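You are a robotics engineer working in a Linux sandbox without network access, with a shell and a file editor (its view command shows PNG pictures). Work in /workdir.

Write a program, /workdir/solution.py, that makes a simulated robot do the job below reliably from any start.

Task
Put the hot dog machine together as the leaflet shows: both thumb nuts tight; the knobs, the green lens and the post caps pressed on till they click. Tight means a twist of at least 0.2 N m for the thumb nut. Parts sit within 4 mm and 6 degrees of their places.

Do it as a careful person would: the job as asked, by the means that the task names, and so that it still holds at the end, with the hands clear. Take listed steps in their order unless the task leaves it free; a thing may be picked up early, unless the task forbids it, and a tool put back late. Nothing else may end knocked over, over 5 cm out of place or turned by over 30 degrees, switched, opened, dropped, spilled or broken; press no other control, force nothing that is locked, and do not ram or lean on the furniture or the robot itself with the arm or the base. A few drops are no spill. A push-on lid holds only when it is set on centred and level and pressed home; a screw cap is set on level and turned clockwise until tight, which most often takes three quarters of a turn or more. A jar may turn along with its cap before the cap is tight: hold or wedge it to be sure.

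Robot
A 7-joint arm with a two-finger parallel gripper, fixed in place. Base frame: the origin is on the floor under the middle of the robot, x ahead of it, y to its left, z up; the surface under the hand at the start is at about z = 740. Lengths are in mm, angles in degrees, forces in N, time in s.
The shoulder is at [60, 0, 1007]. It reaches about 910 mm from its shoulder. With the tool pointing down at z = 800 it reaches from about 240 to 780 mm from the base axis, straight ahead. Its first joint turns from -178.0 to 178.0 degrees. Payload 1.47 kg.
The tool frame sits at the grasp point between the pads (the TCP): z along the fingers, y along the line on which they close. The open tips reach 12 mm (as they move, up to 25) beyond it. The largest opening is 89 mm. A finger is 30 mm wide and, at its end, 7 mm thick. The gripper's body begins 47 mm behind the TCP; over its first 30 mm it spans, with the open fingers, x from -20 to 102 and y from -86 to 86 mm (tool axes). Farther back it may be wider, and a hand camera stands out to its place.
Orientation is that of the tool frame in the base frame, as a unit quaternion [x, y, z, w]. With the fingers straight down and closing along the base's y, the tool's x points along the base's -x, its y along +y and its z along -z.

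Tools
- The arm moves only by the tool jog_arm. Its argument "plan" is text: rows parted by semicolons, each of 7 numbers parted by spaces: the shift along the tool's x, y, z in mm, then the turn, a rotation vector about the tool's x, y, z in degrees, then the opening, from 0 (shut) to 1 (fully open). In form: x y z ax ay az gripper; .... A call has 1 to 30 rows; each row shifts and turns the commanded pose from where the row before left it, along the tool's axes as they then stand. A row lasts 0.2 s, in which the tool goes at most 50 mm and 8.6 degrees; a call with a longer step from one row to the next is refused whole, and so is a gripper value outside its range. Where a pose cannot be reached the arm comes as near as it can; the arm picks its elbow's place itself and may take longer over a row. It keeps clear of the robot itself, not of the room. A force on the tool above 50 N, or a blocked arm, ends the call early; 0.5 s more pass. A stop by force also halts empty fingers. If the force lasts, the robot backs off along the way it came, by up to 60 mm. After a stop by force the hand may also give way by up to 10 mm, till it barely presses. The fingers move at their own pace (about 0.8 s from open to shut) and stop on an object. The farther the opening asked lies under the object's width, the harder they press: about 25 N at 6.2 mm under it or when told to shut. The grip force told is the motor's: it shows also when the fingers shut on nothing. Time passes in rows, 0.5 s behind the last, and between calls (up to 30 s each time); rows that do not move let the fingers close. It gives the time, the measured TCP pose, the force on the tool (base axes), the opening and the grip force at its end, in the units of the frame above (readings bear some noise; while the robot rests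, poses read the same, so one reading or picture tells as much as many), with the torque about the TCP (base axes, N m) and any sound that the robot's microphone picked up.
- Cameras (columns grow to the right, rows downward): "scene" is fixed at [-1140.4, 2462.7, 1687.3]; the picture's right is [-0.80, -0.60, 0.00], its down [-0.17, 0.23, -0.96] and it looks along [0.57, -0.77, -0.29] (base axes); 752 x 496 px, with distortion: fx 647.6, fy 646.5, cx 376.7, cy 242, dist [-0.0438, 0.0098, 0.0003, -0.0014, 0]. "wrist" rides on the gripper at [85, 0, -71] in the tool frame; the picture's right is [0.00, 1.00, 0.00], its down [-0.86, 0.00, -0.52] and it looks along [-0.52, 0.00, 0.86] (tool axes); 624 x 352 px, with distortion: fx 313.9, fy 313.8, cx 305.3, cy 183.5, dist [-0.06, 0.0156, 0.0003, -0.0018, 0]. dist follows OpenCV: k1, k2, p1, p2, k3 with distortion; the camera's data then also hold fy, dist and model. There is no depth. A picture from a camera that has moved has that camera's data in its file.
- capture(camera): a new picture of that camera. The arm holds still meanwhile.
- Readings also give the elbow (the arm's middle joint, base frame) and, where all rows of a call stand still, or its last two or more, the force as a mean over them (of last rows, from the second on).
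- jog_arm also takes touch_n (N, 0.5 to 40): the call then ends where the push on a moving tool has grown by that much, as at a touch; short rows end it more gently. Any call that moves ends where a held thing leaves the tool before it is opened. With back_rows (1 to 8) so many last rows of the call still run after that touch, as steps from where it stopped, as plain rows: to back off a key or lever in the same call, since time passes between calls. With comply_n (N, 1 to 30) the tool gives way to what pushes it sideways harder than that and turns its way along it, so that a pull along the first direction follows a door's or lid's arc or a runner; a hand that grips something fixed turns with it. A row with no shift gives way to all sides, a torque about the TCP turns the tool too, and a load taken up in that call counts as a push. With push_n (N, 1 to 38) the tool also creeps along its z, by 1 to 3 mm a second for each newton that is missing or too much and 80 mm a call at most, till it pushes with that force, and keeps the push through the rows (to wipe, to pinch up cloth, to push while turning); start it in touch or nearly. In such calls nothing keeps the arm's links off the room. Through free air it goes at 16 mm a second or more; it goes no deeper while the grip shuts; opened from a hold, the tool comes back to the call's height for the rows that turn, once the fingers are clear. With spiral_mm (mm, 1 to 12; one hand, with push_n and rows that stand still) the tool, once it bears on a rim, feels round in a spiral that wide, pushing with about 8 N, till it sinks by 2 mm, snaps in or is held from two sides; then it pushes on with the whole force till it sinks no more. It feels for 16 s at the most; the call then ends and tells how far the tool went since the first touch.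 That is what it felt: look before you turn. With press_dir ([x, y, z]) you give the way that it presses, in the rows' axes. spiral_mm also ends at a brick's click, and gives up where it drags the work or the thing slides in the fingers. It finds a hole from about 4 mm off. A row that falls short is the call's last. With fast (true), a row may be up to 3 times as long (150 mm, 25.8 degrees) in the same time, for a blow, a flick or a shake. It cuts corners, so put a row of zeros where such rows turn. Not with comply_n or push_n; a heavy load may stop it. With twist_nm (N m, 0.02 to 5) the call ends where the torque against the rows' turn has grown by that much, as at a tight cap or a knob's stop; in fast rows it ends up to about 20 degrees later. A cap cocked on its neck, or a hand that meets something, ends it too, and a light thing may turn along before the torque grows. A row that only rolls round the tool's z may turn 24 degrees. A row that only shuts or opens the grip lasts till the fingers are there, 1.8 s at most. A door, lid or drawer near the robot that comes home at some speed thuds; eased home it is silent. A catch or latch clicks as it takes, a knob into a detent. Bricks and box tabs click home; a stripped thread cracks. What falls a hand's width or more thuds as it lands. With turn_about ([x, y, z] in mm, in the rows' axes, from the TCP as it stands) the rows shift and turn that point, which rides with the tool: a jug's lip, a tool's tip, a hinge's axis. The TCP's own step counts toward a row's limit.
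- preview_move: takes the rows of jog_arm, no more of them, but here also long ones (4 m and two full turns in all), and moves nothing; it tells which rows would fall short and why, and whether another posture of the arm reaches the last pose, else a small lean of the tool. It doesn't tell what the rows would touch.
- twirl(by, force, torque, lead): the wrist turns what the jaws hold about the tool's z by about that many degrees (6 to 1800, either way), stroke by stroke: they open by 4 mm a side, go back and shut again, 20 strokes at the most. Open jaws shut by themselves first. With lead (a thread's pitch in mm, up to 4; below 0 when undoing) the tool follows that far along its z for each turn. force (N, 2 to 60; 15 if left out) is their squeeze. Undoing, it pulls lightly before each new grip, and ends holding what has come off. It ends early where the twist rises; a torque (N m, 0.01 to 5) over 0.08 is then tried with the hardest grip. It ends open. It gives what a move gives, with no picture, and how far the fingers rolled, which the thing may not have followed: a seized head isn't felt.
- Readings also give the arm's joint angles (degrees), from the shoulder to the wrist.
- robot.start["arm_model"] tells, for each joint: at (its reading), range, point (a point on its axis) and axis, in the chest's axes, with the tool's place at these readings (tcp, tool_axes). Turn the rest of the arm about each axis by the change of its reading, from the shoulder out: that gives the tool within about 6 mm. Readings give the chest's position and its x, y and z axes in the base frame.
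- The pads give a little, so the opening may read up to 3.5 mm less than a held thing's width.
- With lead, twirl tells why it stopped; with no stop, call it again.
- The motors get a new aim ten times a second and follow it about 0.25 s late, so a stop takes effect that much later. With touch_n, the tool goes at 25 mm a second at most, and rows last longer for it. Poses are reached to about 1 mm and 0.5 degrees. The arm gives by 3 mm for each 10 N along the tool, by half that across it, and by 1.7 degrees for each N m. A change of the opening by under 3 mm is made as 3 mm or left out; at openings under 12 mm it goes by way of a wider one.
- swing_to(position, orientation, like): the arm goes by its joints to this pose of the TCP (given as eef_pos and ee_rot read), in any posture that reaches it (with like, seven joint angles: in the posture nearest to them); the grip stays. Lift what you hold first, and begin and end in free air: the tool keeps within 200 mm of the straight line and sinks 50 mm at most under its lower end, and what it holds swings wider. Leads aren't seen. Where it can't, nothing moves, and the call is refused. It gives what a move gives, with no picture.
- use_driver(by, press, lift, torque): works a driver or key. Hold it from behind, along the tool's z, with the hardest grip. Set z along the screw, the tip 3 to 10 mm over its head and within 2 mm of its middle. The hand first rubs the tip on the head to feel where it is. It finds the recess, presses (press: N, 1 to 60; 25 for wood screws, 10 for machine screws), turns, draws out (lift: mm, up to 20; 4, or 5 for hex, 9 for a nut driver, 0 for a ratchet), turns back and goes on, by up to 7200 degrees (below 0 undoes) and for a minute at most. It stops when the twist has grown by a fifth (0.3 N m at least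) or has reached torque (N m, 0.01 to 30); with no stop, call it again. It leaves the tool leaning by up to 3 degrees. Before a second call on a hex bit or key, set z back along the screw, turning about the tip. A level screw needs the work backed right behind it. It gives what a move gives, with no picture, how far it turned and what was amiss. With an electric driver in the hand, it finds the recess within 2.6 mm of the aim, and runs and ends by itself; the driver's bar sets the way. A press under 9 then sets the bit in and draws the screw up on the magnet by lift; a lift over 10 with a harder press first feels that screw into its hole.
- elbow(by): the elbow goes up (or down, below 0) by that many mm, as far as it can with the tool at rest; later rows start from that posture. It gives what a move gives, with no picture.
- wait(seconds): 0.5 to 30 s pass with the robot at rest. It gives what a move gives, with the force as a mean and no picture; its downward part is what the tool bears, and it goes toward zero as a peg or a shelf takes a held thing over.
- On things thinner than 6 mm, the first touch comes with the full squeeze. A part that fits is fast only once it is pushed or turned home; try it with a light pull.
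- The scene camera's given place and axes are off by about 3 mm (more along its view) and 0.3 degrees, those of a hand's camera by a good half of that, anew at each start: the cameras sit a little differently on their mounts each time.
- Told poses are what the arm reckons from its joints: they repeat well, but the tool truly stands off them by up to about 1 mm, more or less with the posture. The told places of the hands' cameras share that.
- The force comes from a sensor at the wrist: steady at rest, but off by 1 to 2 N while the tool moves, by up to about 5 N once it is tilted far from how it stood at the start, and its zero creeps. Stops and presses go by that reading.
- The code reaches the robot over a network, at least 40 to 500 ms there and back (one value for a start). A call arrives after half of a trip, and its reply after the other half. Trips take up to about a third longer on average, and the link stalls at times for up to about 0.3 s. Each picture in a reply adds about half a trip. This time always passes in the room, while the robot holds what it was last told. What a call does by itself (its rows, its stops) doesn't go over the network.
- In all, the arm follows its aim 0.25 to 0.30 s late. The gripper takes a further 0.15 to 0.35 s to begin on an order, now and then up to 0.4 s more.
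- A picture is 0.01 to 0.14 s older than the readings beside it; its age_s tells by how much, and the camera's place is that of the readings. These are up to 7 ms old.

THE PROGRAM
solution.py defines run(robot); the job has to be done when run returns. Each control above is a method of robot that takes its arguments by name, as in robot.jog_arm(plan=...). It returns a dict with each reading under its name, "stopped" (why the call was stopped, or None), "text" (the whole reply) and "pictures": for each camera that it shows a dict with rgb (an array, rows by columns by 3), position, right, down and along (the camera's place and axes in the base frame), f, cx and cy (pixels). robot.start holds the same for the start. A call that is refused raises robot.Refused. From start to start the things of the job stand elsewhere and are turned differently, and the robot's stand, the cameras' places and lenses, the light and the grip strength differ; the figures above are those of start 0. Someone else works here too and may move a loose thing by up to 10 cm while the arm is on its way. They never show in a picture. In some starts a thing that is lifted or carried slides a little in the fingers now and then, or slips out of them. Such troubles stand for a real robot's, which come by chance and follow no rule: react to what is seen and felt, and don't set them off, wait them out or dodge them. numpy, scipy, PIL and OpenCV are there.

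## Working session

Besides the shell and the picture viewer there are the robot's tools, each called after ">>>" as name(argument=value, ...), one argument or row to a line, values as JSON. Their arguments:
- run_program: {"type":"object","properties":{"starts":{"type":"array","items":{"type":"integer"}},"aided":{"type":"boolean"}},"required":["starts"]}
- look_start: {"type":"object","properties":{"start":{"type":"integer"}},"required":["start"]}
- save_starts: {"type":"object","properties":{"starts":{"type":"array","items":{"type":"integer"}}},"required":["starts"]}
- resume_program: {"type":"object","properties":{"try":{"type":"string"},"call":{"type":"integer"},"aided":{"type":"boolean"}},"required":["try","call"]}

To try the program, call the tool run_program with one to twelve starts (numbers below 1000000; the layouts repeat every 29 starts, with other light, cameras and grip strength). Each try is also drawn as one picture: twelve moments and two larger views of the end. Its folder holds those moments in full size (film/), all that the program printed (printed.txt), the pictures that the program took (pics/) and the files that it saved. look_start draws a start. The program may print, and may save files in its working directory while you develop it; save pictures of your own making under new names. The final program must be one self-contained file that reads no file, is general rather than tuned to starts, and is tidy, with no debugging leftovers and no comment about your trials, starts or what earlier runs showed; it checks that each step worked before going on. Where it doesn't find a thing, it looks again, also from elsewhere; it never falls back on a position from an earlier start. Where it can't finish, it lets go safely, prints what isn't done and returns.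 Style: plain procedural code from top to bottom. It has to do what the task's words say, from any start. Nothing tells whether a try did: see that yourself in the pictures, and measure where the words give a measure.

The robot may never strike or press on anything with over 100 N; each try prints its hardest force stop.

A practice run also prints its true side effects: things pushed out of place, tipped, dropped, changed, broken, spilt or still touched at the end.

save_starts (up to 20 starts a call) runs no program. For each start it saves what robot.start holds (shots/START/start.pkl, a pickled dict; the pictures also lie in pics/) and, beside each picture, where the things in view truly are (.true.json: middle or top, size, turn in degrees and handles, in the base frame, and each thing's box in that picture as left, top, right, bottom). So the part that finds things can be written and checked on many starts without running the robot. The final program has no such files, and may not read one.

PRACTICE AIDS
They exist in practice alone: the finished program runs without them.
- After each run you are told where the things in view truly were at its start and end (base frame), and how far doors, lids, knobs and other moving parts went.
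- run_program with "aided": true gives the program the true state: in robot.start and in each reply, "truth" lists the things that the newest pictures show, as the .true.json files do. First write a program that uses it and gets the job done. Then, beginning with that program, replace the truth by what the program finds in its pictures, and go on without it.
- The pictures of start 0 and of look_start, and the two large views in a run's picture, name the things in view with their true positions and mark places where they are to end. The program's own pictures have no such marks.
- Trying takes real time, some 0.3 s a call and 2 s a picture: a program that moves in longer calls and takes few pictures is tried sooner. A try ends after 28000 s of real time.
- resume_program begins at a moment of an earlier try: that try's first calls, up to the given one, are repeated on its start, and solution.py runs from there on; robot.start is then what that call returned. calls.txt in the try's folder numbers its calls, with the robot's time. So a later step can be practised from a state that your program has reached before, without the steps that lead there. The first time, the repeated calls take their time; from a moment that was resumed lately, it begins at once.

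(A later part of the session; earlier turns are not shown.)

```bash
cd /workdir && cat src/d_find.py src/e_plan.py
```

```text
# ---------------------------------------------------------------- finding things

def patch(x0, x1, y0, y1):
    return np.stack(np.meshgrid(np.arange(x0, x1 + 0.1, 2), np.arange(y0, y1 + 0.1, 2)), -1).reshape(-1, 2)


def fourfold(points):
    return np.vstack([points * signs for signs in product((-1, 1), repeat=2)])


def ring(inner, outer):
    points = patch(-outer, outer, -outer, outer)
    return points[np.abs(np.hypot(*points.T) - (inner + outer) / 2) <= (outer - inner) / 2]


def bar(colour, height, length, width):
    """The look of a long thing: its colour on it, also at its ends, and not beside it on either side."""
    x, y = length / 2, width / 2
    return [(colour, height, fourfold(patch(0, x - 3, 0, y - 3))), (colour, height, fourfold(patch(x - 40, x - 3, 0, y - 3))),
            ('not ' + colour, height, patch(-x, x, y + 6, y + 10)), ('not ' + colour, height, patch(-x, x, -y - 10, -y - 6))]


# How each kind looks from above: the turns to try, and colours that are there (or not) at a height and at points of it.
LOOKS = {
    'machine': (360, [('red', 85, fourfold(patch(146, 162, 0, 86))), ('red', 54, patch(-120, 120, -154, -110)),
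                      ('not red', 54, fourfold(patch(0, 90, 0, 50))), ('not red', 54, patch(-160, 160, -190, -176))]),
    'leaflet': (360, [('steel', 8, patch(-200, 200, 6, 14)), ('table', 0, patch(-200, 200, -20, -8)),
                      ('red', 24, patch(120, 190, 8, 14)), ('table', 0, patch(222, 236, 0, 30))]),
    'holder': (180, bar('wood', 8, 410, 36) + [('not wood', 8, fourfold(patch(212, 240, 0, 14)))]),
    'rack': (180, [('wood', 16, patch(-76, -68, -118, 118)), ('wood', 16, patch(68, 76, -118, 118)),
                   ('not wood', 16, fourfold(patch(88, 100, 0, 118)))]),
    'tray': (180, bar('dark', 12, 242, 162) + [('steel', 26, patch(-30, 30, -2, 2))]),
    'cover': (180, bar('dark', 20, 190, 42)[:2] + [('not dark', 20, fourfold(patch(0, 94, 26, 30))), ('not dark', 20, fourfold(patch(102, 108, 0, 14)))]),
    'roller': (180, bar('steel', 12, 215, 24) + [('not steel', 12, fourfold(patch(114, 140, 10, 14)))]),
    'strip': (180, bar('white', 28, 176, 12) + [('not white', 28, fourfold(patch(96, 116, 0, 4)))]),
    'knob': (1, [('dark', 16, ring(12, 16)), ('steel', 20, ring(0, 6)), ('not dark', 8, ring(26, 30))]),
    'nut': (1, [('brass', 12, ring(6, 10)), ('not brass', 8, ring(20, 24))]),
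    'cap': (1, [('red', 12, ring(0, 10)), ('not red', 8, ring(20, 24)), ('not red', 8, ring(26, 40))]),
    'lens': (1, [('green', 12, ring(0, 6)), ('not green', 8, ring(16, 20))]),
}
# How a part may rest in the outline that was found for it.
RESTS = {'cover': [shift(y=-7), turn(z=180) @ shift(y=-7)], 'roller': [shift(x, 0, 12) for x in (0, -7, 7)]}
STANDING_SPREAD = {'post': [3, 3, 0, 1, 1, 0], 'pane': [3, 3, 0, 3, 0, 1]}
HOLDER_SLOTS = {'post': [frame(-187, 0, 8), frame(187, 0, 8, 180)], 'pane': [frame(z=8)]}
ALIKE = [('tray', 'cover', 'knob'), ('strip', 'roller', 'post', 'pane'), ('machine', 'cap')]
MOUNT_SPREAD = [2, 2, 3, 0.2, 0.2, 0.2]


def outlines(view, shape, pose):
    """For each solid of a shape, how high it reaches and its outline in the picture."""
    clouds = [moved(pose, skin_points([solid], 12)) for solid in shape]
    return [(cloud[:, 2].max(), cv2.convexHull(project(view, cloud).astype(np.int32))) for cloud in clouds]


def known_in(view, sought):
    """For each pixel, how high the known thing reaches that it shows, and whether that has the colour of the kind that is sought."""
    alike = next((kinds for kinds in ALIKE if sought in kinds), (sought,)) + ('leaflet',)
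    solids = [(top, outline, thing.kind) for thing in now.things[1:] for top, outline in outlines(view, SHAPES[thing.kind], thing.pose)]
    solids += [(2000, outline, 'finger') for _, outline in outlines(view, hand_shape(view.opening)[4:], view.tool)]
    tops, same = np.zeros((2,) + view.image.shape[:2], np.float32)
    for top, outline, kind in sorted(solids, key=lambda solid: solid[0]):
        cv2.fillConvexPoly(tops, outline, top)
        if kind in alike or kind != 'pane':
            cv2.fillConvexPoly(same, outline, kind in alike)
    return np.where(cv2.dilate(tops, np.ones((7, 7))) == 2000, 2000, tops), cv2.dilate(same, np.ones((7, 7)))


def colours_of(view):
    """For each colour, how much each pixel has it, judged against the table's own colour."""
    red, green, blue = np.log((view.image + 4) / (now.table_colour + 4)).transpose(2, 0, 1).astype(np.float32)
    light, warm, cool = (red + green + blue) / 3, red - green, blue - green

    def ramp(values, none, full):
        return np.clip((values - none) / (full - none), 0, 1)

    grey = ramp(cool, 0.04, 0.1) * ramp(warm, 0.2, 0.1)
    return {'red': ramp(warm, 0.2, 0.4) * ramp(cool, -0.3, -0.15), 'green': ramp(warm, -0.2, -0.4),
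            'brass': ramp(cool, -0.4, -0.6) * ramp(warm, 0.5, 0.35), 'wood': ramp(warm, 0.07, 0.14) * ramp(warm, 0.45, 0.3) * ramp(cool, -0.04, -0.12),
            'dark': ramp(light + 0.3 * (1 - grey), -0.15, -0.45) * ramp(warm, 0.3, 0.15), 'steel': grey * ramp(light, -0.75, -0.45),
            'pale': grey * ramp(light, -0.3, 0.2), 'white': grey * ramp(light, 0.2, 0.45), 'table': ramp(np.hypot(warm, cool), 0.13, 0.08)}


def clues(view, sought):
    """The picture's colours, with that of a sought part dimmed where a known thing explains it, and the known things' heights."""
    colours, (tops, same) = colours_of(view), known_in(view, sought)
    if sought in ROUGH_LOOKS:
        colours[colour_of(sought)] *= 1 - 0.8 * same
    return colours, tops


def chart(views, middle, half, cell, sought=None):
    """A square of the table round the middle, on which the pictures' colours are laid out at any height."""
    steps = np.arange(-half, half + 1, cell)
    grid = np.stack(np.meshgrid(middle[0] + steps, middle[1] + steps, [TABLE]), -1)[:, :, 0]
    return SimpleNamespace(views=views, grid=grid, cell=cell, clues=[clues(view, sought) for view in views], layers={})


def layer(area, colour, height):
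    """How much each cell has a colour in the mean of the pictures that show it; for its lack, one picture is proof enough."""
    if (colour, height) not in area.layers:
        name, shares, seen = colour.split()[-1], [], []
        for view, (colours, tops) in zip(area.views, area.clues):
            pixels = project(view, area.grid + [0, 0, height]).astype(np.float32)
            shares.append(sample(colours[name], pixels))
            seen.append(cv2.remap(tops, pixels, None, cv2.INTER_NEAREST, borderValue=2000) < TABLE + height + 12)
        shares, seen = np.array(shares), np.array(seen)
        area.layers[name, height] = (shares * seen).sum(0) / np.maximum(seen.sum(0), 1, dtype=np.float32)
        area.layers['not ' + name, height] = np.where(seen.any(0), ((1 - shares) * seen).max(0), np.float32(0.7))
    return area.layers[colour, height]


def candidates(area, look, heights=(0,), possible=1.0):
    """The poses at which the colours match a look, each with its score, from the best one down."""
    turns, terms = look
    reach = max(np.abs(points).max() for _, _, points in terms)
    best, best_yaw, best_height = np.zeros((3,) + area.grid.shape[:2])
    possible = possible * (np.abs(np.linalg.norm(area.grid[..., :2] - SHOULDER[:2], axis=2) - 560) < 400)
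    for yaw in np.arange(0, turns, np.degrees(1.5 * area.cell / reach)):
        scores = [possible] * len(heights)
        for colour, height, points in terms:
            cells = np.round(points @ turn(z=yaw)[:2, :2].T / area.cell).astype(int)
            low = np.minimum(cells.min(0), 0)
            kernel = np.zeros(np.maximum(cells.max(0), 0)[::-1] - low[::-1] + 1, np.float32)
            np.add.at(kernel, tuple((cells - low).T[::-1]), 1 / len(cells))
            scores = [score * cv2.filter2D(layer(area, colour, height + raised), -1, kernel, anchor=(-low).tolist(), borderType=cv2.BORDER_CONSTANT)
                      for score, raised in zip(scores, heights)]
        for score, raised in zip(scores, heights):
            best_yaw[score > best], best_height[score > best] = yaw, raised
            best = np.maximum(best, score)
    while best.max() > 0.03:
        at = np.unravel_index(best.argmax(), best.shape)
        pose = frame(*area.grid[at] + [0, 0, best_height[at]], best_yaw[at])
        yield best[at], pose
        best[(np.abs(moved(np.linalg.inv(pose), area.grid)[..., :2]) < np.abs(terms[0][2]).max(0) + [14, 7]).all(2)] = 0


def new_thing(kind, pose, square=True):
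    """A thing is square when it rests upright and level on the table or in its holder."""
    return SimpleNamespace(kind=kind, pose=pose, square=square, examined=False, done=False)


def flat_spread(kind, far=4.0):
    """How far a thing that rests on something level may be off."""
    return [far, far, 0, 0, 0, 0 if kind in ROUND else far / 2]


def overlaps(thing, depth=0.0):
    core = [(axis, np.minimum(low + 5, (low + high) / 2), np.maximum(high - 5, (low + high) / 2)) for axis, low, high in SHAPES[thing.kind]]
    return clearance(thing.pose, skin_points(core, 8), ('rack', 'holder')) < -depth


def find(area, kind, wanted, heights=(0,)):
    """Adds up to so many new upright things of the kind to the known ones, by their colours and then by their edges."""
    options, found, rests = [], [], RESTS.get(kind, [np.eye(4)])
    on_table = cv2.blur(layer(area, 'table', 0), (200 // area.cell,) * 2) > 0.08
    for height in heights:
        free = (pose for pose in candidates(area, LOOKS[kind], [height], on_table) if not overlaps(new_thing(kind, pose[1] @ rests[0])))
        for (score, pose), rest in product(islice(free, wanted + 4), rests):
            thing = new_thing(kind, pose @ rest)
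            if score > 0.06:
                thing.pose, quality = fit(area.views, thing, flat_spread(kind))
                options.append((score * quality ** 3, quality, thing))
    for merit, quality, thing in sorted(options, key=lambda option: -option[0]):
        if len(found) < wanted and quality > 0.3 and merit > 0.015 and not overlaps(thing):
            found.append(thing)
            now.things.append(thing)
    return found


# ---------------------------------------------------------------- parts that may lie in any way

def blob(colour, inner, outer):
    """The look of a small thing: its colour on it, and not on any side of it."""
    around = ring(outer + 9, outer + 13)
    return 1, [(colour, 0, ring(inner, outer))] + [('not ' + colour, 0, around[around @ way > 0.7 * outer + 7]) for way in fourfold(np.array([[0.7, 0.7]]))]


def streak(colour, length, width):
    return 180, bar(colour, 0, length, width) + [('not ' + colour, 0, fourfold(patch(length / 2 + 8, length / 2 + 14, 0, width / 2)))]


# How each kind looks round its middle, however it lies.
ROUGH_LOOKS = {
    'tray': (180, [('dark', 0, fourfold(patch(0, 118, 10, 78))), ('steel', 13, patch(-34, 34, -2, 2)), ('not steel', 13, fourfold(patch(0, 60, 14, 30)))]),
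    'strip': streak('pale', 176, 16),
    'roller': (180, bar('steel', 0, 215, 24) + [('not steel', 0, fourfold(patch(114, 140, 10, 14)))]),
    'cover': streak('dark', 190, 38),
    'nut': blob('brass', 0, 8),
    'lens': blob('green', 0, 4),
    'knob': blob('dark', 11, 15),
    'post': streak('steel', 150, 18),
    'cap': blob('red', 0, 8),
}
# The turns about its middle that take an upright part to the ways in which it can lie.
ON_SIDE = [turn(z=yaw) @ turn(y=90) for yaw in range(0, 360, 45)]
LIES = {kind: [turn(), turn(x=180)] + ON_SIDE for kind in ROUND} | {
    'tray': [turn()],
    'strip': [shift(x) @ turn(x=roll) for x in (0, -11, 11) for roll in (0, 90, -90)],
    'roller': [shift(x) for x in (0, -6, 6)],
    'cover': [side @ turn(x=roll) for side in (turn(), turn(z=180)) for roll in (0, -45, 90, 180)],
    'post': [shift(x) @ side for x in (0, -8, 8) for side in ON_SIDE[::4]],
}


def colour_of(kind):
    return ROUGH_LOOKS[kind][1][0][0]


def coloured(views, part):
    """How much of what the pictures would show of the part has its colour."""
    shares = []
    for view in views:
        points = skin_of(part.kind)
        points = moved(part.pose, points[~hidden(SHAPES[part.kind], points, moved(np.linalg.inv(part.pose), eye_of(view)))])
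        pixels = project(view, points + 0.15 * (middle_of(part.kind, part.pose) - points) * (part.kind in ROUND))[in_sight(view, points, part)]
        shares += list(sample(clues(view, part.kind)[0][colour_of(part.kind)], pixels[None])[0]) if len(pixels) else []
    return np.mean(shares) if shares else 0.0


def settle(views, kind, middle, windows=(9, 6, 4, 3, 2, 1.5)):
    """The way of lying round a middle that best fits the pictures: how well it does, and the part."""
    options, centre = [], shift(*-np.mean(bounds(kind), 0))
    yaw, slope = (15, 15) if kind in ROUND else (3, 5)
    for lie in LIES[kind]:
        pose = middle @ lie @ centre
        levels = [resting(kind, pose, height) for height in (TABLE, TABLE + 12)[:1 + (kind == 'roller')]]
        for level in levels:
            if abs(level[2, 3] - pose[2, 3]) < 25:
                part = new_thing(kind, level, square=tilt_of(level) < 1)
                part.pose, quality = fit(views, part, [5, 5, 0, 0, 0, yaw], windows, pivot=shift(*middle_of(kind, level)))
                options.append((quality + 0.05, part))
        for tip in (0,) if middle[2, 3] < TABLE + 25 else (0, -2 * slope, 2 * slope):
            part = new_thing(kind, middle @ turn(y=tip) @ lie @ centre, square=False)
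            part.pose, quality = fit(views, part, [5, 5, 6, 15 * (kind != 'roller'), slope, yaw], windows, pivot=middle)
            if all(np.abs(moved(part.pose - level, skin_of(kind))[:, 2]).max() > 4.5 for level in levels):
                options.append((quality, part))
    for quality, part in sorted(options, key=lambda option: -option[0]):
        if not overlaps(part, 4) and moved(part.pose, skin_of(kind))[:, 2].min() > TABLE - 4:
            return quality * min(coloured(views, part) / 0.3, 1), part
    return 0.0, None


def sift(area, kind, spot):
    """Yields the likeliest places of a part that is not among the known ones; the nearer the spot, the likelier."""
    forward, doubtful = turn(z=now.ahead)[:2, 0], []
    likely = area.grid[..., :2] @ forward > (now.outline @ forward).min() - 25
    if spot is not None:
        likely = likely / (1 + ((area.grid[..., :2] - spot[:2]) ** 2).sum(2) / 350 ** 2)
    for heights in ([12], range(20, 150, 10)):
        found = candidates(area, ROUGH_LOOKS[kind], heights, likely)
        for score, middle in islice((option for option in found if clearance(option[1], np.eye(3)[[2]] * 3, ('rack', 'holder')) > -4.5), 4):
            quality, part = settle(area.views, kind, middle, (7, 4, 2.5, 1.5))
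            if quality > 0.65:
                yield frame(*middle_of(kind, part.pose), yaw_of(middle))
            elif quality > 0.3:
                doubtful.append((score ** 0.5 * quality ** 2, frame(*middle_of(kind, part.pose), yaw_of(middle))))
    yield from (middle for _, middle in sorted(doubtful, key=lambda option: -option[0]))


# ---------------------------------------------------------------- grips

# Where a part is gripped: its width there, the middle of the grip in the part's frame, and the camera's side.
SITES = {
    'tray': [(12, (0, 0, 16), 0)],
    'strip': [(12, (x, 0, 21), 0) for x in (24, -24)],
    'roller': [(24, (x, 0, 0), 0) for x in (0, 25, -25)],
    'cover': [(42, (0, 7, 18), side) for side in (0, 180)],
    'nut': [(25.4, (0, 0, 9.2), 0)],
    'lens': [(16, (0, 0, 5.4), 0)],
    'knob': [(33.6, (0, 0, 7.2), 0)],
    'post': [(18, (0, 0, 130), side) for side in (0, 180)],
    'pane': [(4, (0, 0, 92), 0)],
    'cap': [(25, (0, 0, 7.2), 0)],
}
# More sites, which only serve to bring a part nearer or to set it upright.
SPARE_SITES = {
    'strip': [(12, (x, 0, 19), 0) for x in (56, -56)] + [(24.4, (x, 0, 22), 90) for x in (18, -18, 54, -54)],
    'roller': [(24, (x, 0, 0), 0) for x in (50, -50)],
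    'cover': [(42, (x, 7, 18), side) for x in (55, -55) for side in (0, 180)],
}
LYING_POST_SITES = [(18, (0, 0, z), 0) for z in (90, 110)]
# How high above its seat a part first meets the machine, and how high it stands once it has found its way in.
ENTRY = {'tray': 26, 'strip': 10, 'roller': 12, 'cover': 36, 'nut': 13, 'lens': 9, 'knob': 12, 'post': 22, 'pane': 124, 'cap': 11}
ENTERED = {'cover': 4.5, 'nut': 6, 'knob': 4, 'lens': 4, 'cap': 2.5}
PAD = np.stack(np.meshgrid(np.arange(-12.5, 13), [1], np.arange(-30, -2)), -1).reshape(-1, 3)


def same_turns(part):
    """The turns that leave a part as it was; which way the groove of a lying post faces is not known."""
    step = 15 if part.kind in ROUND else {'cover': 360, 'post': 360 if part.square else 90}.get(part.kind, 180)
    return [turn(z=angle) @ turn(x=roll) for angle in range(0, 360, step) for roll in ((0, -10, 10, -20, 20) if part.kind == 'roller' else (0,))]


@lru_cache(None)
def grips_at(kind, site, pitch):
    """The grips on a site at one pitch: their cost, the tool's pose in the part's frame, and the gaps that leave the part free."""
    (width, spot, side), grips = site, []
    pads = [PAD * [1, s * (width / 2 - 0.35), 1] + [0, 0, tip_depth(width)] for s in (-1, 1)]
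    for bite, aside in product((8, 6.7, 5.4, 3.6, 2, 0.5), (0, 9, -9)):
        hand = shift(*spot) @ downward(side, pitch) @ shift(aside, 0, bite - tip_depth(width))
        area = min((distance_to(SHAPES[kind], moved(hand, pad)) < 0).sum() for pad in pads)
        gaps = [gap for gap in (8, 5, 3.5, 2.2) if area > 9 and distance_to(SHAPES[kind], moved(hand, hand_points(width + 2 * gap))).min() > 0.5]
        if gaps:
            grips.append((70 / area ** 0.5 + 0.7 * (8 - bite) + abs(aside) / 4 + abs(spot[0]) / 5, hand, gaps))
    return grips


def through_pane(tool, part):
    """Whether the camera sees what is between the fingers only dimly, through the pane."""
    ends = np.array([(tool @ CAMERA)[:3, 3], (tool @ shift(z=20))[:3, 3]])
    return any(hidden(SHAPES['pane'], local[1:], local[0])[0]
               for local in (moved(np.linalg.inv(thing.pose), ends) for thing in now.things if thing.kind == 'pane' and thing is not part))


def best_pose(poses, part, width, gaps, floor, load=np.zeros((0, 3))):
    """Of the poses, the handiest for the hand opened round the part: its cost, the pose and the opening."""
    ranked = [((wrist_roll(pose) / 130) ** 2 + lean_of(pose) / 4 + 5 * through_pane(pose, part) + now.chance.uniform(0, now.daring), pose)
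              for pose in poses if lean_of(pose) < 62 and in_reach(pose, 4) and over_table(pose, width) > floor]
    best = None
    for (cost, pose), gap in product(sorted(ranked, key=lambda option: option[0]), gaps):
        cost += 10 / (gap + 0.5) - 10 / (max(gaps) + 0.5)
        if not best or cost + 1 < best[0]:
            room = clearance(pose, np.vstack([hand_points(width + 2 * gap), load]), [part])
            if room > 0.3 and (not best or cost + 9 / (1 + room) < best[0]):
                best = cost + 9 / (1 + room), pose, width + 2 * gap
    return best


def best_put(part, hand, width, targets, on_table):
    """The handiest of the targets for a part in this grip: its cost and the part's pose."""
    rise = shift(z=ENTERED.get(part.kind, 0) + 1.5)
    load = moved(np.linalg.inv(hand), skin_of(part.kind) if on_table else np.zeros((0, 3)))
    put = best_pose([rise @ target @ hand for target in targets], part, width, (1.5,), -3, load)
    return put and (put[0], np.linalg.inv(rise) @ put[1] @ np.linalg.inv(hand))


def plan_grip(part, targets, on_table):
    """The handiest grip that suits both the part where it lies and one of the targets."""
    picks, options, best = [part.pose @ same for same in same_turns(part)], [], None
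    sites = LYING_POST_SITES if part.kind == 'post' and not part.square else SITES[part.kind] + SPARE_SITES.get(part.kind, []) * on_table
    for site, pitch in product(sites, np.arange(-180, 180, 7.5)):
        leans = [min(lean_of(pose @ downward(site[2], pitch)) for pose in poses) for poses in (picks, targets)]
        if leans[0] < 54 and leans[1] < (61 if on_table or tilt_of(part.pose) > 45 else 31):
            options += [(cost + sum(leans) / 4, cost, site[0], hand, gaps) for cost, hand, gaps in grips_at(part.kind, site, pitch)]
    for least, cost, width, hand, gaps in sorted(options, key=lambda option: option[0]):
        if best and least + 5 > best.cost:
            break
        pick = best_pose([pose @ hand for pose in picks], part, width, gaps, 1.2)
        put = pick and best_put(part, hand, width, targets, on_table)
        if put and (not best or cost + pick[0] + put[0] < best.cost):
            best = SimpleNamespace(cost=cost + pick[0] + put[0], part=part, width=width, opening=pick[2], hand=hand,
                                   pick=np.linalg.inv(part.pose) @ pick[1], place=put[1])
    return best


def plan_fitting(part, place):
    return plan_grip(part, [place @ same for same in same_turns(part)], False)


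def table_spots(kind, tilts):
    """Poses for a part on the patch of table that the tray has left free."""
    return [resting(kind, now.free_patch @ frame(x, 0, 0, angle) @ (turn(x=tilt) if kind == 'strip' else turn(y=tilt)))
            for x, angle, tilt in product((0, -50, 50), range(0, 360, 30), tilts)]


def upright_tilts(part):
    """The tilts to set a part down with, the best first: it falls upright from them, but one on its head goes on its side."""
    if part.kind == 'post' or (part.kind in ROUND and tilt_of(part.pose) > 115):
        return [(90, -90), (100, -100)]
    return [(0,)] + [(12, -12)] * (part.kind in ROUND + ('strip',)) + [(24, -24)] * (part.kind in ROUND)


def plan_setting_down(part):
    """A plan that brings the part nearer, and nearer to upright."""
    return next(filter(None, (plan_grip(part, table_spots(part.kind, tilts), True) for tilts in upright_tilts(part))), None)


def places():
    """Where the parts belong in the machine's frame, in the order of the leaflet."""
    return ([('tray', frame(z=50))]
            + [('strip', frame(s * 135.3, 0, 75, 90)) for s in (-1, 1)]
            + [('roller', frame(0, y, 95)) for y in range(-72, 73, 36)]
            + [('cover', frame(s * 150.6, 0, 85, s * 90)) for s in (-1, 1)]
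            + [('nut', frame(s * 150.6, 0, 108)) for s in (-1, 1)]
            + [('lens', frame(0, -138, 54))]
            + [('knob', frame(s * 60, -138, 57)) for s in (-1, 1)]
            + [('post', frame(s * 148, -113, 55, 90 + s * 90)) for s in (-1, 1)]
            + [('pane', frame(0, -113, 81))]
            + [('cap', frame(s * 148, -113, 196.4)) for s in (-1, 1)])
```

```bash
cd /workdir && cat src/f_survey.py src/g_steps.py
```

```text
# ---------------------------------------------------------------- looking round

def camera_pose(spot, side, pitch):
    return shift(*spot) @ downward(side, pitch) @ shift(*-CAMERA[:3, 3])


def look_from(pose, opening=FULL_OPENING):
    """A picture from the pose, or from as much higher as leaves the hand room."""
    while clearance(drawn_in(pose), hand_points(opening)) < 10:
        pose = shift(z=10) @ pose
    go_to(drawn_in(pose))
    if now.grip != opening:
        set_grip(opening)
    return take_view()


def varied(amount):
    """Nothing at first; after mishaps, a growing share of the amount, either way."""
    return now.chance.uniform(-amount, amount) * now.daring / 5


def look_at(spot, distance):
    """Pictures of a spot from above and from two sides."""
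    views = []
    for side, pitch in ((100, 0), (0, 22), (-100, 0)):
        side += bearing(spot) + varied(40)
        views.append(look_from(camera_pose(spot - distance * (downward(side, pitch) @ turn(y=-22))[:3, 2], side, pitch)))
    return views


def look_round(angles, radius, pitch):
    """Pictures from high above, on an arc round the shoulder."""
    travel(drawn_in(shift(z=max(1130 - now.aim[2, 3], 0)) @ now.aim))
    set_grip(FULL_OPENING)
    views = []
    for angle in np.add(angles, varied(13)):
        pose = camera_pose(moved(frame(*SHOULDER[:2], 1230, angle), np.array([radius - abs(varied(160)), 0, 0])), angle, pitch)
        if not swing(pose):
            travel(pose)
        views.append(take_view())
    return views


def look_over_table():
    return look_round(now.ahead + np.array([42, 0, -42]), 470, 16) + look_round(now.ahead + np.arange(-65, 66, 26), 620, 28)


def table_chart(views, sought=None):
    return chart(views, moved(frame(*SHOULDER, now.ahead), np.array([400, 0, 0])), 900, 4, sought)


def look_over_machine():
    """Pictures of the machine from several sides and heights."""
    machine, views = now.machine.pose, []
    for side, pitch, out in ((90, 14, 50), (0, 8, 100), (-90, 14, 50)):
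        spot = moved(frame(*machine[:2, 3], 1100, now.ahead + side), np.array([out, 0, 0]))
        views.append(look_from(camera_pose(spot, now.ahead + side, pitch)))
    along = yaw_of(machine)
    for x, y, side, pitch in ((-150, -60, along + 180, 0), (-150, -20, now.ahead, 14), (150, -20, now.ahead, 14), (190, -60, along, 14)):
        pose = camera_pose(moved(machine, np.array([x, y, 250.0])), side, pitch)
        if in_reach(pose, 4) and clearance(pose, hand_points(FULL_OPENING)) > 10:
            views.append(look_from(pose))
    return views


def find_machine():
    views = []
    for angles in ((-30, 30), (75, -75), (-120, 120)):
        views += look_round(angles, 450, 16)
        now.table_colour = np.median([view.image[:100] for view in views], (0, 1, 2))
        for score, pose in islice(candidates(chart(views, SHOULDER, 750, 6), LOOKS['machine']), 1):
            if score > 0.2:
                now.machine = new_thing('machine', pose)
                now.things.append(now.machine)
                now.machine.pose, _ = fit(views, now.machine, flat_spread('machine', 8), (9, 7, 5, 3, 2))
                now.ahead = bearing(pose[:3, 3]) + (yaw_of(now.machine.pose) - bearing(pose[:3, 3])) % 180 - 90
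                return
    raise Mishap('the machine was not found')


def find_standing(views, kind, least):
    """Looks for the posts or the pane in their holder, and in their places in the machine."""
    poses = [thing.pose @ slot for thing in now.things if thing.kind == 'holder' for slot in HOLDER_SLOTS[kind]]
    for pose in poses + [now.machine.pose @ place for other, place in places() if other == kind]:
        thing = new_thing(kind, pose)
        thing.pose, quality = fit(views, thing, STANDING_SPREAD[kind])
        if missing(kind) and quality > least and all(other.kind != kind or apart(other.pose, pose) > 20 for other in now.things):
            thing.examined = pose[2, 3] > TABLE + 40
            now.things.append(thing)


def missing(kind):
    return sum(other == kind for other, _ in places()) - sum(thing.kind == kind for thing in now.things)


def find_parts(area, kind, least):
    """Finds those parts of a kind that stand or lie as they usually do."""
    if kind in HOLDER_SLOTS:
        holders = [thing for thing in now.things if thing.kind == 'holder']
        if find(area, 'holder', 1):
            now.things = [thing for thing in now.things if not any(thing is holder for holder in holders)]
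        find_standing(area.views, kind, least)
    else:
        find(area, kind, missing(kind), (0, 12) if kind == 'roller' else (0,))


def survey():
    """Finds the machine, the camera's true place on its mount, and all that stands on the table."""
    now.things, now.mount = [new_thing('stand', frame(*SHOULDER[:2], TABLE))], np.eye(4)
    find_machine()
    views = look_over_table()
    now.machine.pose, _ = fit(views, now.machine, flat_spread('machine'), mount_spread=MOUNT_SPREAD)
    spots = moved(frame(*now.machine.pose[:3, 3], now.ahead), np.array(list(product(range(-60, 380, 20), range(-500, 500, 20), [0]))))
    shown = [(view, spots[in_sight(view, spots)]) for view in views]
    now.table_colour = np.median(np.vstack([sample(view.image, project(view, seen)[None])[0] for view, seen in shown if len(seen)]), 0)
    area = table_chart(views)
    for kind, least in (('leaflet', 0.12), ('rack', 0.03)):
        free = (new_thing(kind, pose) for score, pose in candidates(area, LOOKS[kind]) if score > least)
        now.things += islice((thing for thing in free if not overlaps(thing)), 1)
    for kind in ('post', 'pane', 'tray', 'roller', 'strip', 'cover') + ROUND:
        find_parts(table_chart(views, kind), kind, 0.15)
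    now.outline = cv2.convexHull(np.vstack([moved(thing.pose, skin_of(thing.kind))[:, :2] for thing in now.things[1:]]).astype(np.float32))
    now.machine.pose, quality = fit(views + look_over_machine(), now.machine, flat_spread('machine'), (5, 4, 3, 2, 1.5, 1.5),
                                    mount_spread=MOUNT_SPREAD)
    if quality < 0.5:
        raise Mishap('the machine was not seen clearly')
    return True


def examine(kind, middle):
    """Sees from near by how a part lies round a middle, and adds it to the known ones if it is there."""
    size = np.linalg.norm(np.subtract(*bounds(kind)))
    quality, part = settle(look_at(middle[:3, 3], 160 + size / 2), kind, middle)
    if quality < 0.6 - 0.03 * now.daring:
        return False
    part.examined = True
    now.things.append(part)
    return True


def look_for(kind, spot):
    """Looks for a missing part round the spot where it was last known, or else all over the table; tells whether it was found."""
    area = table_chart(look_over_table(), kind) if spot is None else chart(look_at(np.r_[spot[:2], TABLE + 30], 380), spot, 300, 3, kind)
    lacking = missing(kind)
    if kind in HOLDER_SLOTS:
        find_parts(area, kind, 0.35)
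    return missing(kind) < lacking or kind in LIES and any(examine(kind, middle) for middle in islice(sift(area, kind, spot), 4))


def loose(kind):
    return [thing for thing in now.things if thing.kind == kind and not thing.done]


# ---------------------------------------------------------------- handling a part

# From how far back a long part is looked at before it is gripped.
HOVER = {'roller': 150, 'tray': 120, 'strip': 80, 'cover': 90, 'pane': 110}
# Other poses that a part could be mistaken for from afar, in its own frame.
LIKENESSES = {'strip': [shift(-11.6), shift(11.6)], 'cover': [shift(y=14) @ turn(z=180)],
              'roller': [shift(z=12), shift(z=-12), turn(y=4), turn(y=-4)]}
CLICKING = ('lens', 'knob', 'cap')


def look_above(pose, kind):
    """A picture with the open hand drawn back from a grip pose."""
    return look_from(pose @ shift(z=-HOVER.get(kind, 60)), FULL_OPENING if kind in HOVER else 50)


def refit(view, part, start):
    """A loose part's pose by a new picture, and how well it fits there."""
    if part.kind in STANDING_SPREAD and part.square:
        return fit([view], part, STANDING_SPREAD[part.kind], start=start)
    return fit([view], part, [3, 3, 0, 0, 0, 1.5], start=start, pivot=shift(*middle_of(part.kind, start)))


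def confirm(view, part, far, likenesses=()):
    """Sets a loose part's pose by a new picture; raises if it does not lie as it was thought to."""
    pose, quality = refit(view, part, part.pose)
    if quality < 0.3 or apart(pose, part.pose) > far or any(refit(view, part, pose @ other)[1] > quality + 0.08 for other in likenesses):
        raise Mishap('the %s is not where it was' % part.kind)
    part.pose = pose


def pick_up(plan):
    part = plan.part
    confirm(look_above(part.pose @ plan.pick, part.kind), part, 12, [] if part.examined else LIKENESSES.get(part.kind, []))
    goal = part.pose @ plan.pick
    if part.kind in STANDING_SPREAD and part.square:
        tip, upright = shift(z=tip_depth(plan.width)), frame(yaw=yaw_of(part.pose)) @ plan.pick
        goal = shift(*(goal @ tip)[:3, 3] - (upright @ tip)[:3, 3]) @ upright
    set_grip(plan.opening)
    travel(shift(z=34) @ goal)
    if feel_down(34, 6, 5):
        if tool_pose()[2, 3] > goal[2, 3] + 2.5:
            raise Mishap('the fingers met something beside the %s' % part.kind)
        move([shift(z=1) @ now.aim])
    if not through_pane(now.aim, part):
        confirm(take_view(), part, 5)
    set_grip(0)
    if abs(now.reply['opening'] - plan.width) > 3.6:
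        set_grip(plan.opening)
        raise Mishap('the fingers missed the %s' % part.kind)
    offset = step_between(tool_pose(), part.pose @ plan.pick) * [1, 0, 1, 0, 1, 0]
    now.held, now.width, now.grasp = part, plan.width, step_pose(offset) @ np.linalg.inv(plan.hand)
    now.origin = part.pose @ plan.pick @ np.linalg.inv(plan.hand)
    move([shift(z=16) @ now.aim], 8)


def holding(pose):
    """The tool's pose that puts the held part at a pose."""
    return pose @ np.linalg.inv(now.grasp)


def height_above(place):
    return (tool_pose() @ now.grasp)[2, 3] - place[2, 3]


def still_held():
    return abs(now.reply['opening'] - now.width) < 3.6


def check_hold():
    if not still_held():
        raise Mishap('the %s slipped out of the fingers' % now.held.kind)


def let_go(pose):
    """Opens the fingers as far as there is room, leaving the part at a pose, and draws them off."""
    part = now.held
    part.pose, now.held = pose, None
    gaps = [gap for gap in (4, 3) if clearance(now.aim, hand_points(now.width + 2 * gap), [part]) > 1
            and distance_to(SHAPES[part.kind], moved(np.linalg.inv(now.grasp), hand_points(now.width + 2 * gap))).min() > 2]
    set_grip(now.width + 2 * max(gaps, default=2))
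    top = moved(pose, skin_of(part.kind))[:, 2].max()
    move([shift(z=max(top + 20 - TABLE - over_table(now.aim, now.width), 10)) @ now.aim], 12)


def set_down(pose):
    travel(holding(shift(z=22) @ pose))
    check_hold()
    feel_down(30, 3, 3)
    let_go(pose)


def has_entered(kind, height):
    return height < (ENTRY[kind] + ENTERED.get(kind, 0)) / 2


def lower_into(place, kind):
    """Lowers the held part by touch, and feels round for the way in if it stops short."""
    for spiral in (3, 4, 6):
        feel_down(ENTRY[kind] + 22, 5, 2)
        check_hold()
        if height_above(place) > ENTERED.get(kind, 0) + 2.5:
            push_down(10, spiral_mm=spiral)
            check_hold()
        if has_entered(kind, height_above(place)) or (now.clicked and kind in CLICKING):
            return
        move([shift(z=12) @ now.aim, holding(shift(z=ENTRY[kind] + 16) @ place)], 8)
    raise Mishap('the %s did not go in' % kind)


def press_on(part):
    """Feels with the shut fingers whether the part sits as deep as it should, and presses it if it has to click or stands high."""
    x = moved(np.linalg.inv(part.pose), now.aim[:3, 3] + tip_depth(0) * now.aim[:3, 2])[0]
    spot = {'cover': (45, 0, 23), 'strip': (24 * np.sign(x), 0, 28), 'lens': (0, 0, 14.3)}.get(part.kind, (0, 0, bounds(part.kind)[1][2]))
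    axes = shift(*-now.aim[:3, 3]) @ now.aim
    press = shift(*moved(part.pose, np.array(spot))) @ axes @ shift(np.clip(200 * axes[2, 0], -13, 13), 0, -tip_depth(0))
    set_grip(0)
    for force in (30, 38) if part.kind in CLICKING else (None, 12):
        move([shift(z=ENTERED.get(part.kind, 0) + 9) @ press], 15)
        touched = feel_down(ENTERED.get(part.kind, 0) + 14, 4, 2)
        if touched and force:
            push_down(force)
        excess = tool_pose()[2, 3] - press[2, 3]
        move([shift(z=20) @ press], 15)
        if touched and abs(excess) < 2.6 and (now.clicked or part.kind not in CLICKING):
            return
    raise Mishap('the %s does not sit right' % part.kind)


def screw_tight(nut):
    """Spins the nut down its stud till the wrist has felt it take half again the twist that is asked."""
    side, turned = bearing(nut.pose[:3, 3]), 0

    def over_nut(height):
        return shift(*nut.pose[:3, 3] + [0, 0, height]) @ downward(side) @ shift(z=-tip_depth(26))

    travel(over_nut(32))
    set_grip(35)
    for _ in range(14):
        move([over_nut(3 + max(ENTERED['nut'] - turned / 360, 0))], 10)
        now.reply = now.robot.twirl(by=720 if turned < 2000 else 240, force=20, torque=0.3, lead=1.0)
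        now.aim, tight = tool_pose(), 'torque asked' in str(now.reply['stopped'])
        turned += float(now.reply['fingers rolled'])
        set_grip(35)
        unwind()
        if tight:
            move([over_nut(32)], 12)
            return
    raise Mishap('the nut did not get tight')


def view_post(post, tool):
    """Sees how a post in the machine leans, with the hand turned like the tool pose; gives the picture."""
    view = look_above(shift(*top_of(post) - tool[:3, 3]) @ tool, 'post')
    post.pose, _ = fit([view], post, [0.3, 0.3, 0, 2, 2, 0], near=top_of(post))
    return view


def top_of(post):
    return moved(post.pose, np.array([0, 0, 150]))


def groove_turn(post):
    """By how much the groove of a post in the machine is turned from where it was thought to be."""
    view = view_post(post, downward(bearing(post.pose[:3, 3])))
    return max((0, 90, 180, 270), key=lambda angle: fit([view], new_thing('groove', post.pose @ turn(z=angle)), [0.3, 0.3, 0, 0, 0, 0], (2, 1.5))[1])


def find_groove(middle, sideways, heights, end):
    """Lets one corner of the pane into its post's groove by short trials; tells whether it went in."""
    def hold_pane(height):
        heights[end] = height
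        slopes = np.degrees([heights[1] - heights[0], sideways[0] - sideways[1]]) / 296
        move([holding(middle @ shift(6 * end - 3, np.mean(sideways), np.mean(heights)) @ turn(0, *slopes))], 5)
        return np.array(now.reply['moment']) @ middle[:3, 1]

    for sideways[end] in (0, 0.8, -0.8, 1.6, -1.6, 2.4, -2.4, 0.4, -0.4, 1.2, -1.2, 3.2, -3.2):
        at_rest = hold_pane(3)
        if all(abs(hold_pane(height) - at_rest) < 0.08 for height in (0, -1.5, -3, -4.5, -6)):
            return True
        hold_pane(3)
    return False


def lower_pane(place, tops):
    """Feels for the posts' tops with the pane's edge, then lets it into the grooves, one corner after the other."""
    tops = sorted(tops, key=lambda top: -top @ place[:3, 0])
    middle = frame(*np.mean(tops, 0), np.degrees(np.arctan2(*(tops[0] - tops[1])[1::-1])))
    for _ in range(3):
        move([holding(middle @ shift(0, 4.5, 14))], 10)
        if feel_down(24, 6, 2):
            now.grasp = now.grasp @ step_pose(step_between(tool_pose() @ now.grasp, middle) * [0, 0, 1, 0, 1, 0])
            move([shift(z=7) @ now.aim])
            sideways, heights = [0, 0], [3, 9]
            if all(find_groove(middle, sideways, heights, end) for end in (0, 1)):
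                move([middle @ shift(-3) @ np.linalg.inv(middle) @ now.aim], 3)
                feel_down(ENTRY['pane'], 6, 4)
        check_hold()
        if height_above(place) < 8:
            return
        move([shift(z=20 - height_above(middle)) @ now.aim], 10)
    raise Mishap('the pane did not go into the grooves')


def sits_on(part, place):
    """Whether a small part is on its pin already; it may be fast there, and must not be pulled."""
    return part.kind in ROUND and tilt_of(part.pose) < 15 and apart(part.pose, place) < 5 and has_entered(part.kind, part.pose[2, 3] - place[2, 3])


def fit_part(plan):
    """Takes a part to its place, makes it fast and checks it there."""
    part, place = plan.part, plan.place
    posts = [thing for thing in now.things if thing.kind == 'post' and thing.done]
    if part.kind == 'pane':
        for post in posts:
            view_post(post, place @ plan.hand)
    if part.kind == 'cap':
        post = min(posts, key=lambda post: apart(post.pose, place))
        view_post(post, place @ plan.hand)
        place = shift(*(top_of(post) - place[:3, 3]) * [1, 1, 0]) @ place
    if sits_on(part, place):
        part.pose = place
        travel(shift(z=40) @ place @ plan.hand)
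    else:
        pick_up(plan)
        travel(holding(shift(z=ENTRY[part.kind] + 16) @ place))
        now.clicked = False
        if part.kind == 'pane':
            lower_pane(place, [top_of(post) for post in posts])
        else:
            lower_into(place, part.kind)
        let_go(place)
    if part.kind == 'nut':
        screw_tight(part)
    press_on(part)


def tip_upright(cover):
    """Sweeps the shut fingers over the ridge of a cover that has keeled over, against the way that it fell."""
    way = -cover.pose[:3, 2] * [1, 1, 0] / np.linalg.norm(cover.pose[:2, 2])
    start = shift(*middle_of('cover', cover.pose) - 45 * way)
    level = moved(cover.pose, skin_of('cover'))[:, 2].max() - 5 - TABLE
    poses = [start @ downward(yaw_of(cover.pose) + side, pitch) @ shift(z=-tip_depth(0)) for side, pitch in product(range(0, 360, 90), (0, 15, 30))]
    best = best_pose([shift(z=level - over_table(pose, 0)) @ pose for pose in poses], cover, 0, (0,), 5)
    if not best:
        raise Mishap('there is no room to set the cover upright')
    go_to(shift(z=40) @ best[1])
    set_grip(0)
    if not feel_down(40, 6, 5):
        follow([shift(*62 * way) @ now.aim], 4, touch_n=8)
    move([shift(z=40) @ now.aim], 15)


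# ---------------------------------------------------------------- the job

def back_off():
    """After a mishap: finds out whether the part is still held, and draws the hand up."""
    if now.held:
        set_grip(0)
        now.held.pose = tool_pose() @ now.grasp
        now.held = now.held if still_held() else None
    follow([drawn_in(shift(z=25) @ now.aim)], 10)


def put_back():
    """Sets the held part down where it came from, or on the free patch if that was no good place."""
    part = now.held
    put = None if part.square else best_put(part, np.linalg.inv(now.grasp), now.width, table_spots(part.kind, upright_tilts(part)[0]), True)
    set_down(put[1] if put else now.origin)
    return True


def find_again():
    """Empties the hand and sees where the part that was being handled lies now."""
    if now.held:
        put_back()
    part, now.target = now.target, None
    now.things = [thing for thing in now.things if thing is not part]
    if not look_for(part.kind, middle_of(part.kind, part.pose)) and loose(part.kind):
        look_for(part.kind, None)


def cheapest(plans):
    return min(filter(None, plans), key=lambda plan: plan.cost, default=None)


def do_step(kind, place):
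    """Puts a part of the kind in its place, or else makes one easier to take; tells whether the place is filled."""
    if now.target:
        find_again()
    if not loose(kind) and not look_for(kind, None):
        raise Mishap('no %s was found' % kind)
    parts = [part for part in loose(kind) if part.examined] or loose(kind)
    if now.free_patch is None:
        now.free_patch = frame(*parts[0].pose[:2, 3], TABLE, yaw_of(parts[0].pose))
    ready = [part for part in parts if part.square or kind in ('tray', 'roller', 'post') or sits_on(part, place)]
    fitting = cheapest(plan_fitting(part, place) for part in ready)
    plan = fitting or cheapest(map(plan_setting_down, parts))
    part = now.target = plan.part if plan else parts[0]
    if fitting:
        fit_part(plan)
        if kind == 'post':
            part.pose = plan.place @ turn(z=groove_turn(part))
        part.square, part.examined, now.target = True, True, None
        part.done = kind != 'post' or np.allclose(part.pose, place)
    elif plan:
        pick_up(plan)
        set_down(plan.place)
    elif kind == 'cover' and 25 < tilt_of(part.pose) < 110:
        tip_upright(part)
    else:
        raise Mishap('there is no way to grip the %s' % kind)
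    return part.done


def persist(tries, action, *arguments):
    """Repeats an action, each time a little differently, till it tells that it is done."""
    for attempt in range(tries):
        now.daring = min(attempt, 5)
        try:
            if action(*arguments):
                return True
        except Mishap as mishap:
            print('Trouble:', mishap)
            back_off()
    return False


def run(robot):
    now.robot, now.reply, now.grip, now.clicked, now.chance = robot, robot.start, FULL_OPENING, False, np.random.default_rng(0)
    now.aim, now.held, now.target, now.free_patch = tool_pose(), None, None, None
    steps = places()
    if persist(4, survey):
        while steps and persist(12, do_step, steps[0][0], now.machine.pose @ steps[0][1]):
            steps.pop(0)
    if now.held and not persist(2, put_back):
        feel_down(400, 3, 5)
        set_grip(now.width + 6)
    follow([drawn_in(shift(z=1100 - now.aim[2, 3]) @ now.aim)])
    print('Not done: ' + ', '.join(kind for kind, _ in steps) if steps else 'The hot dog machine is put together.')
```

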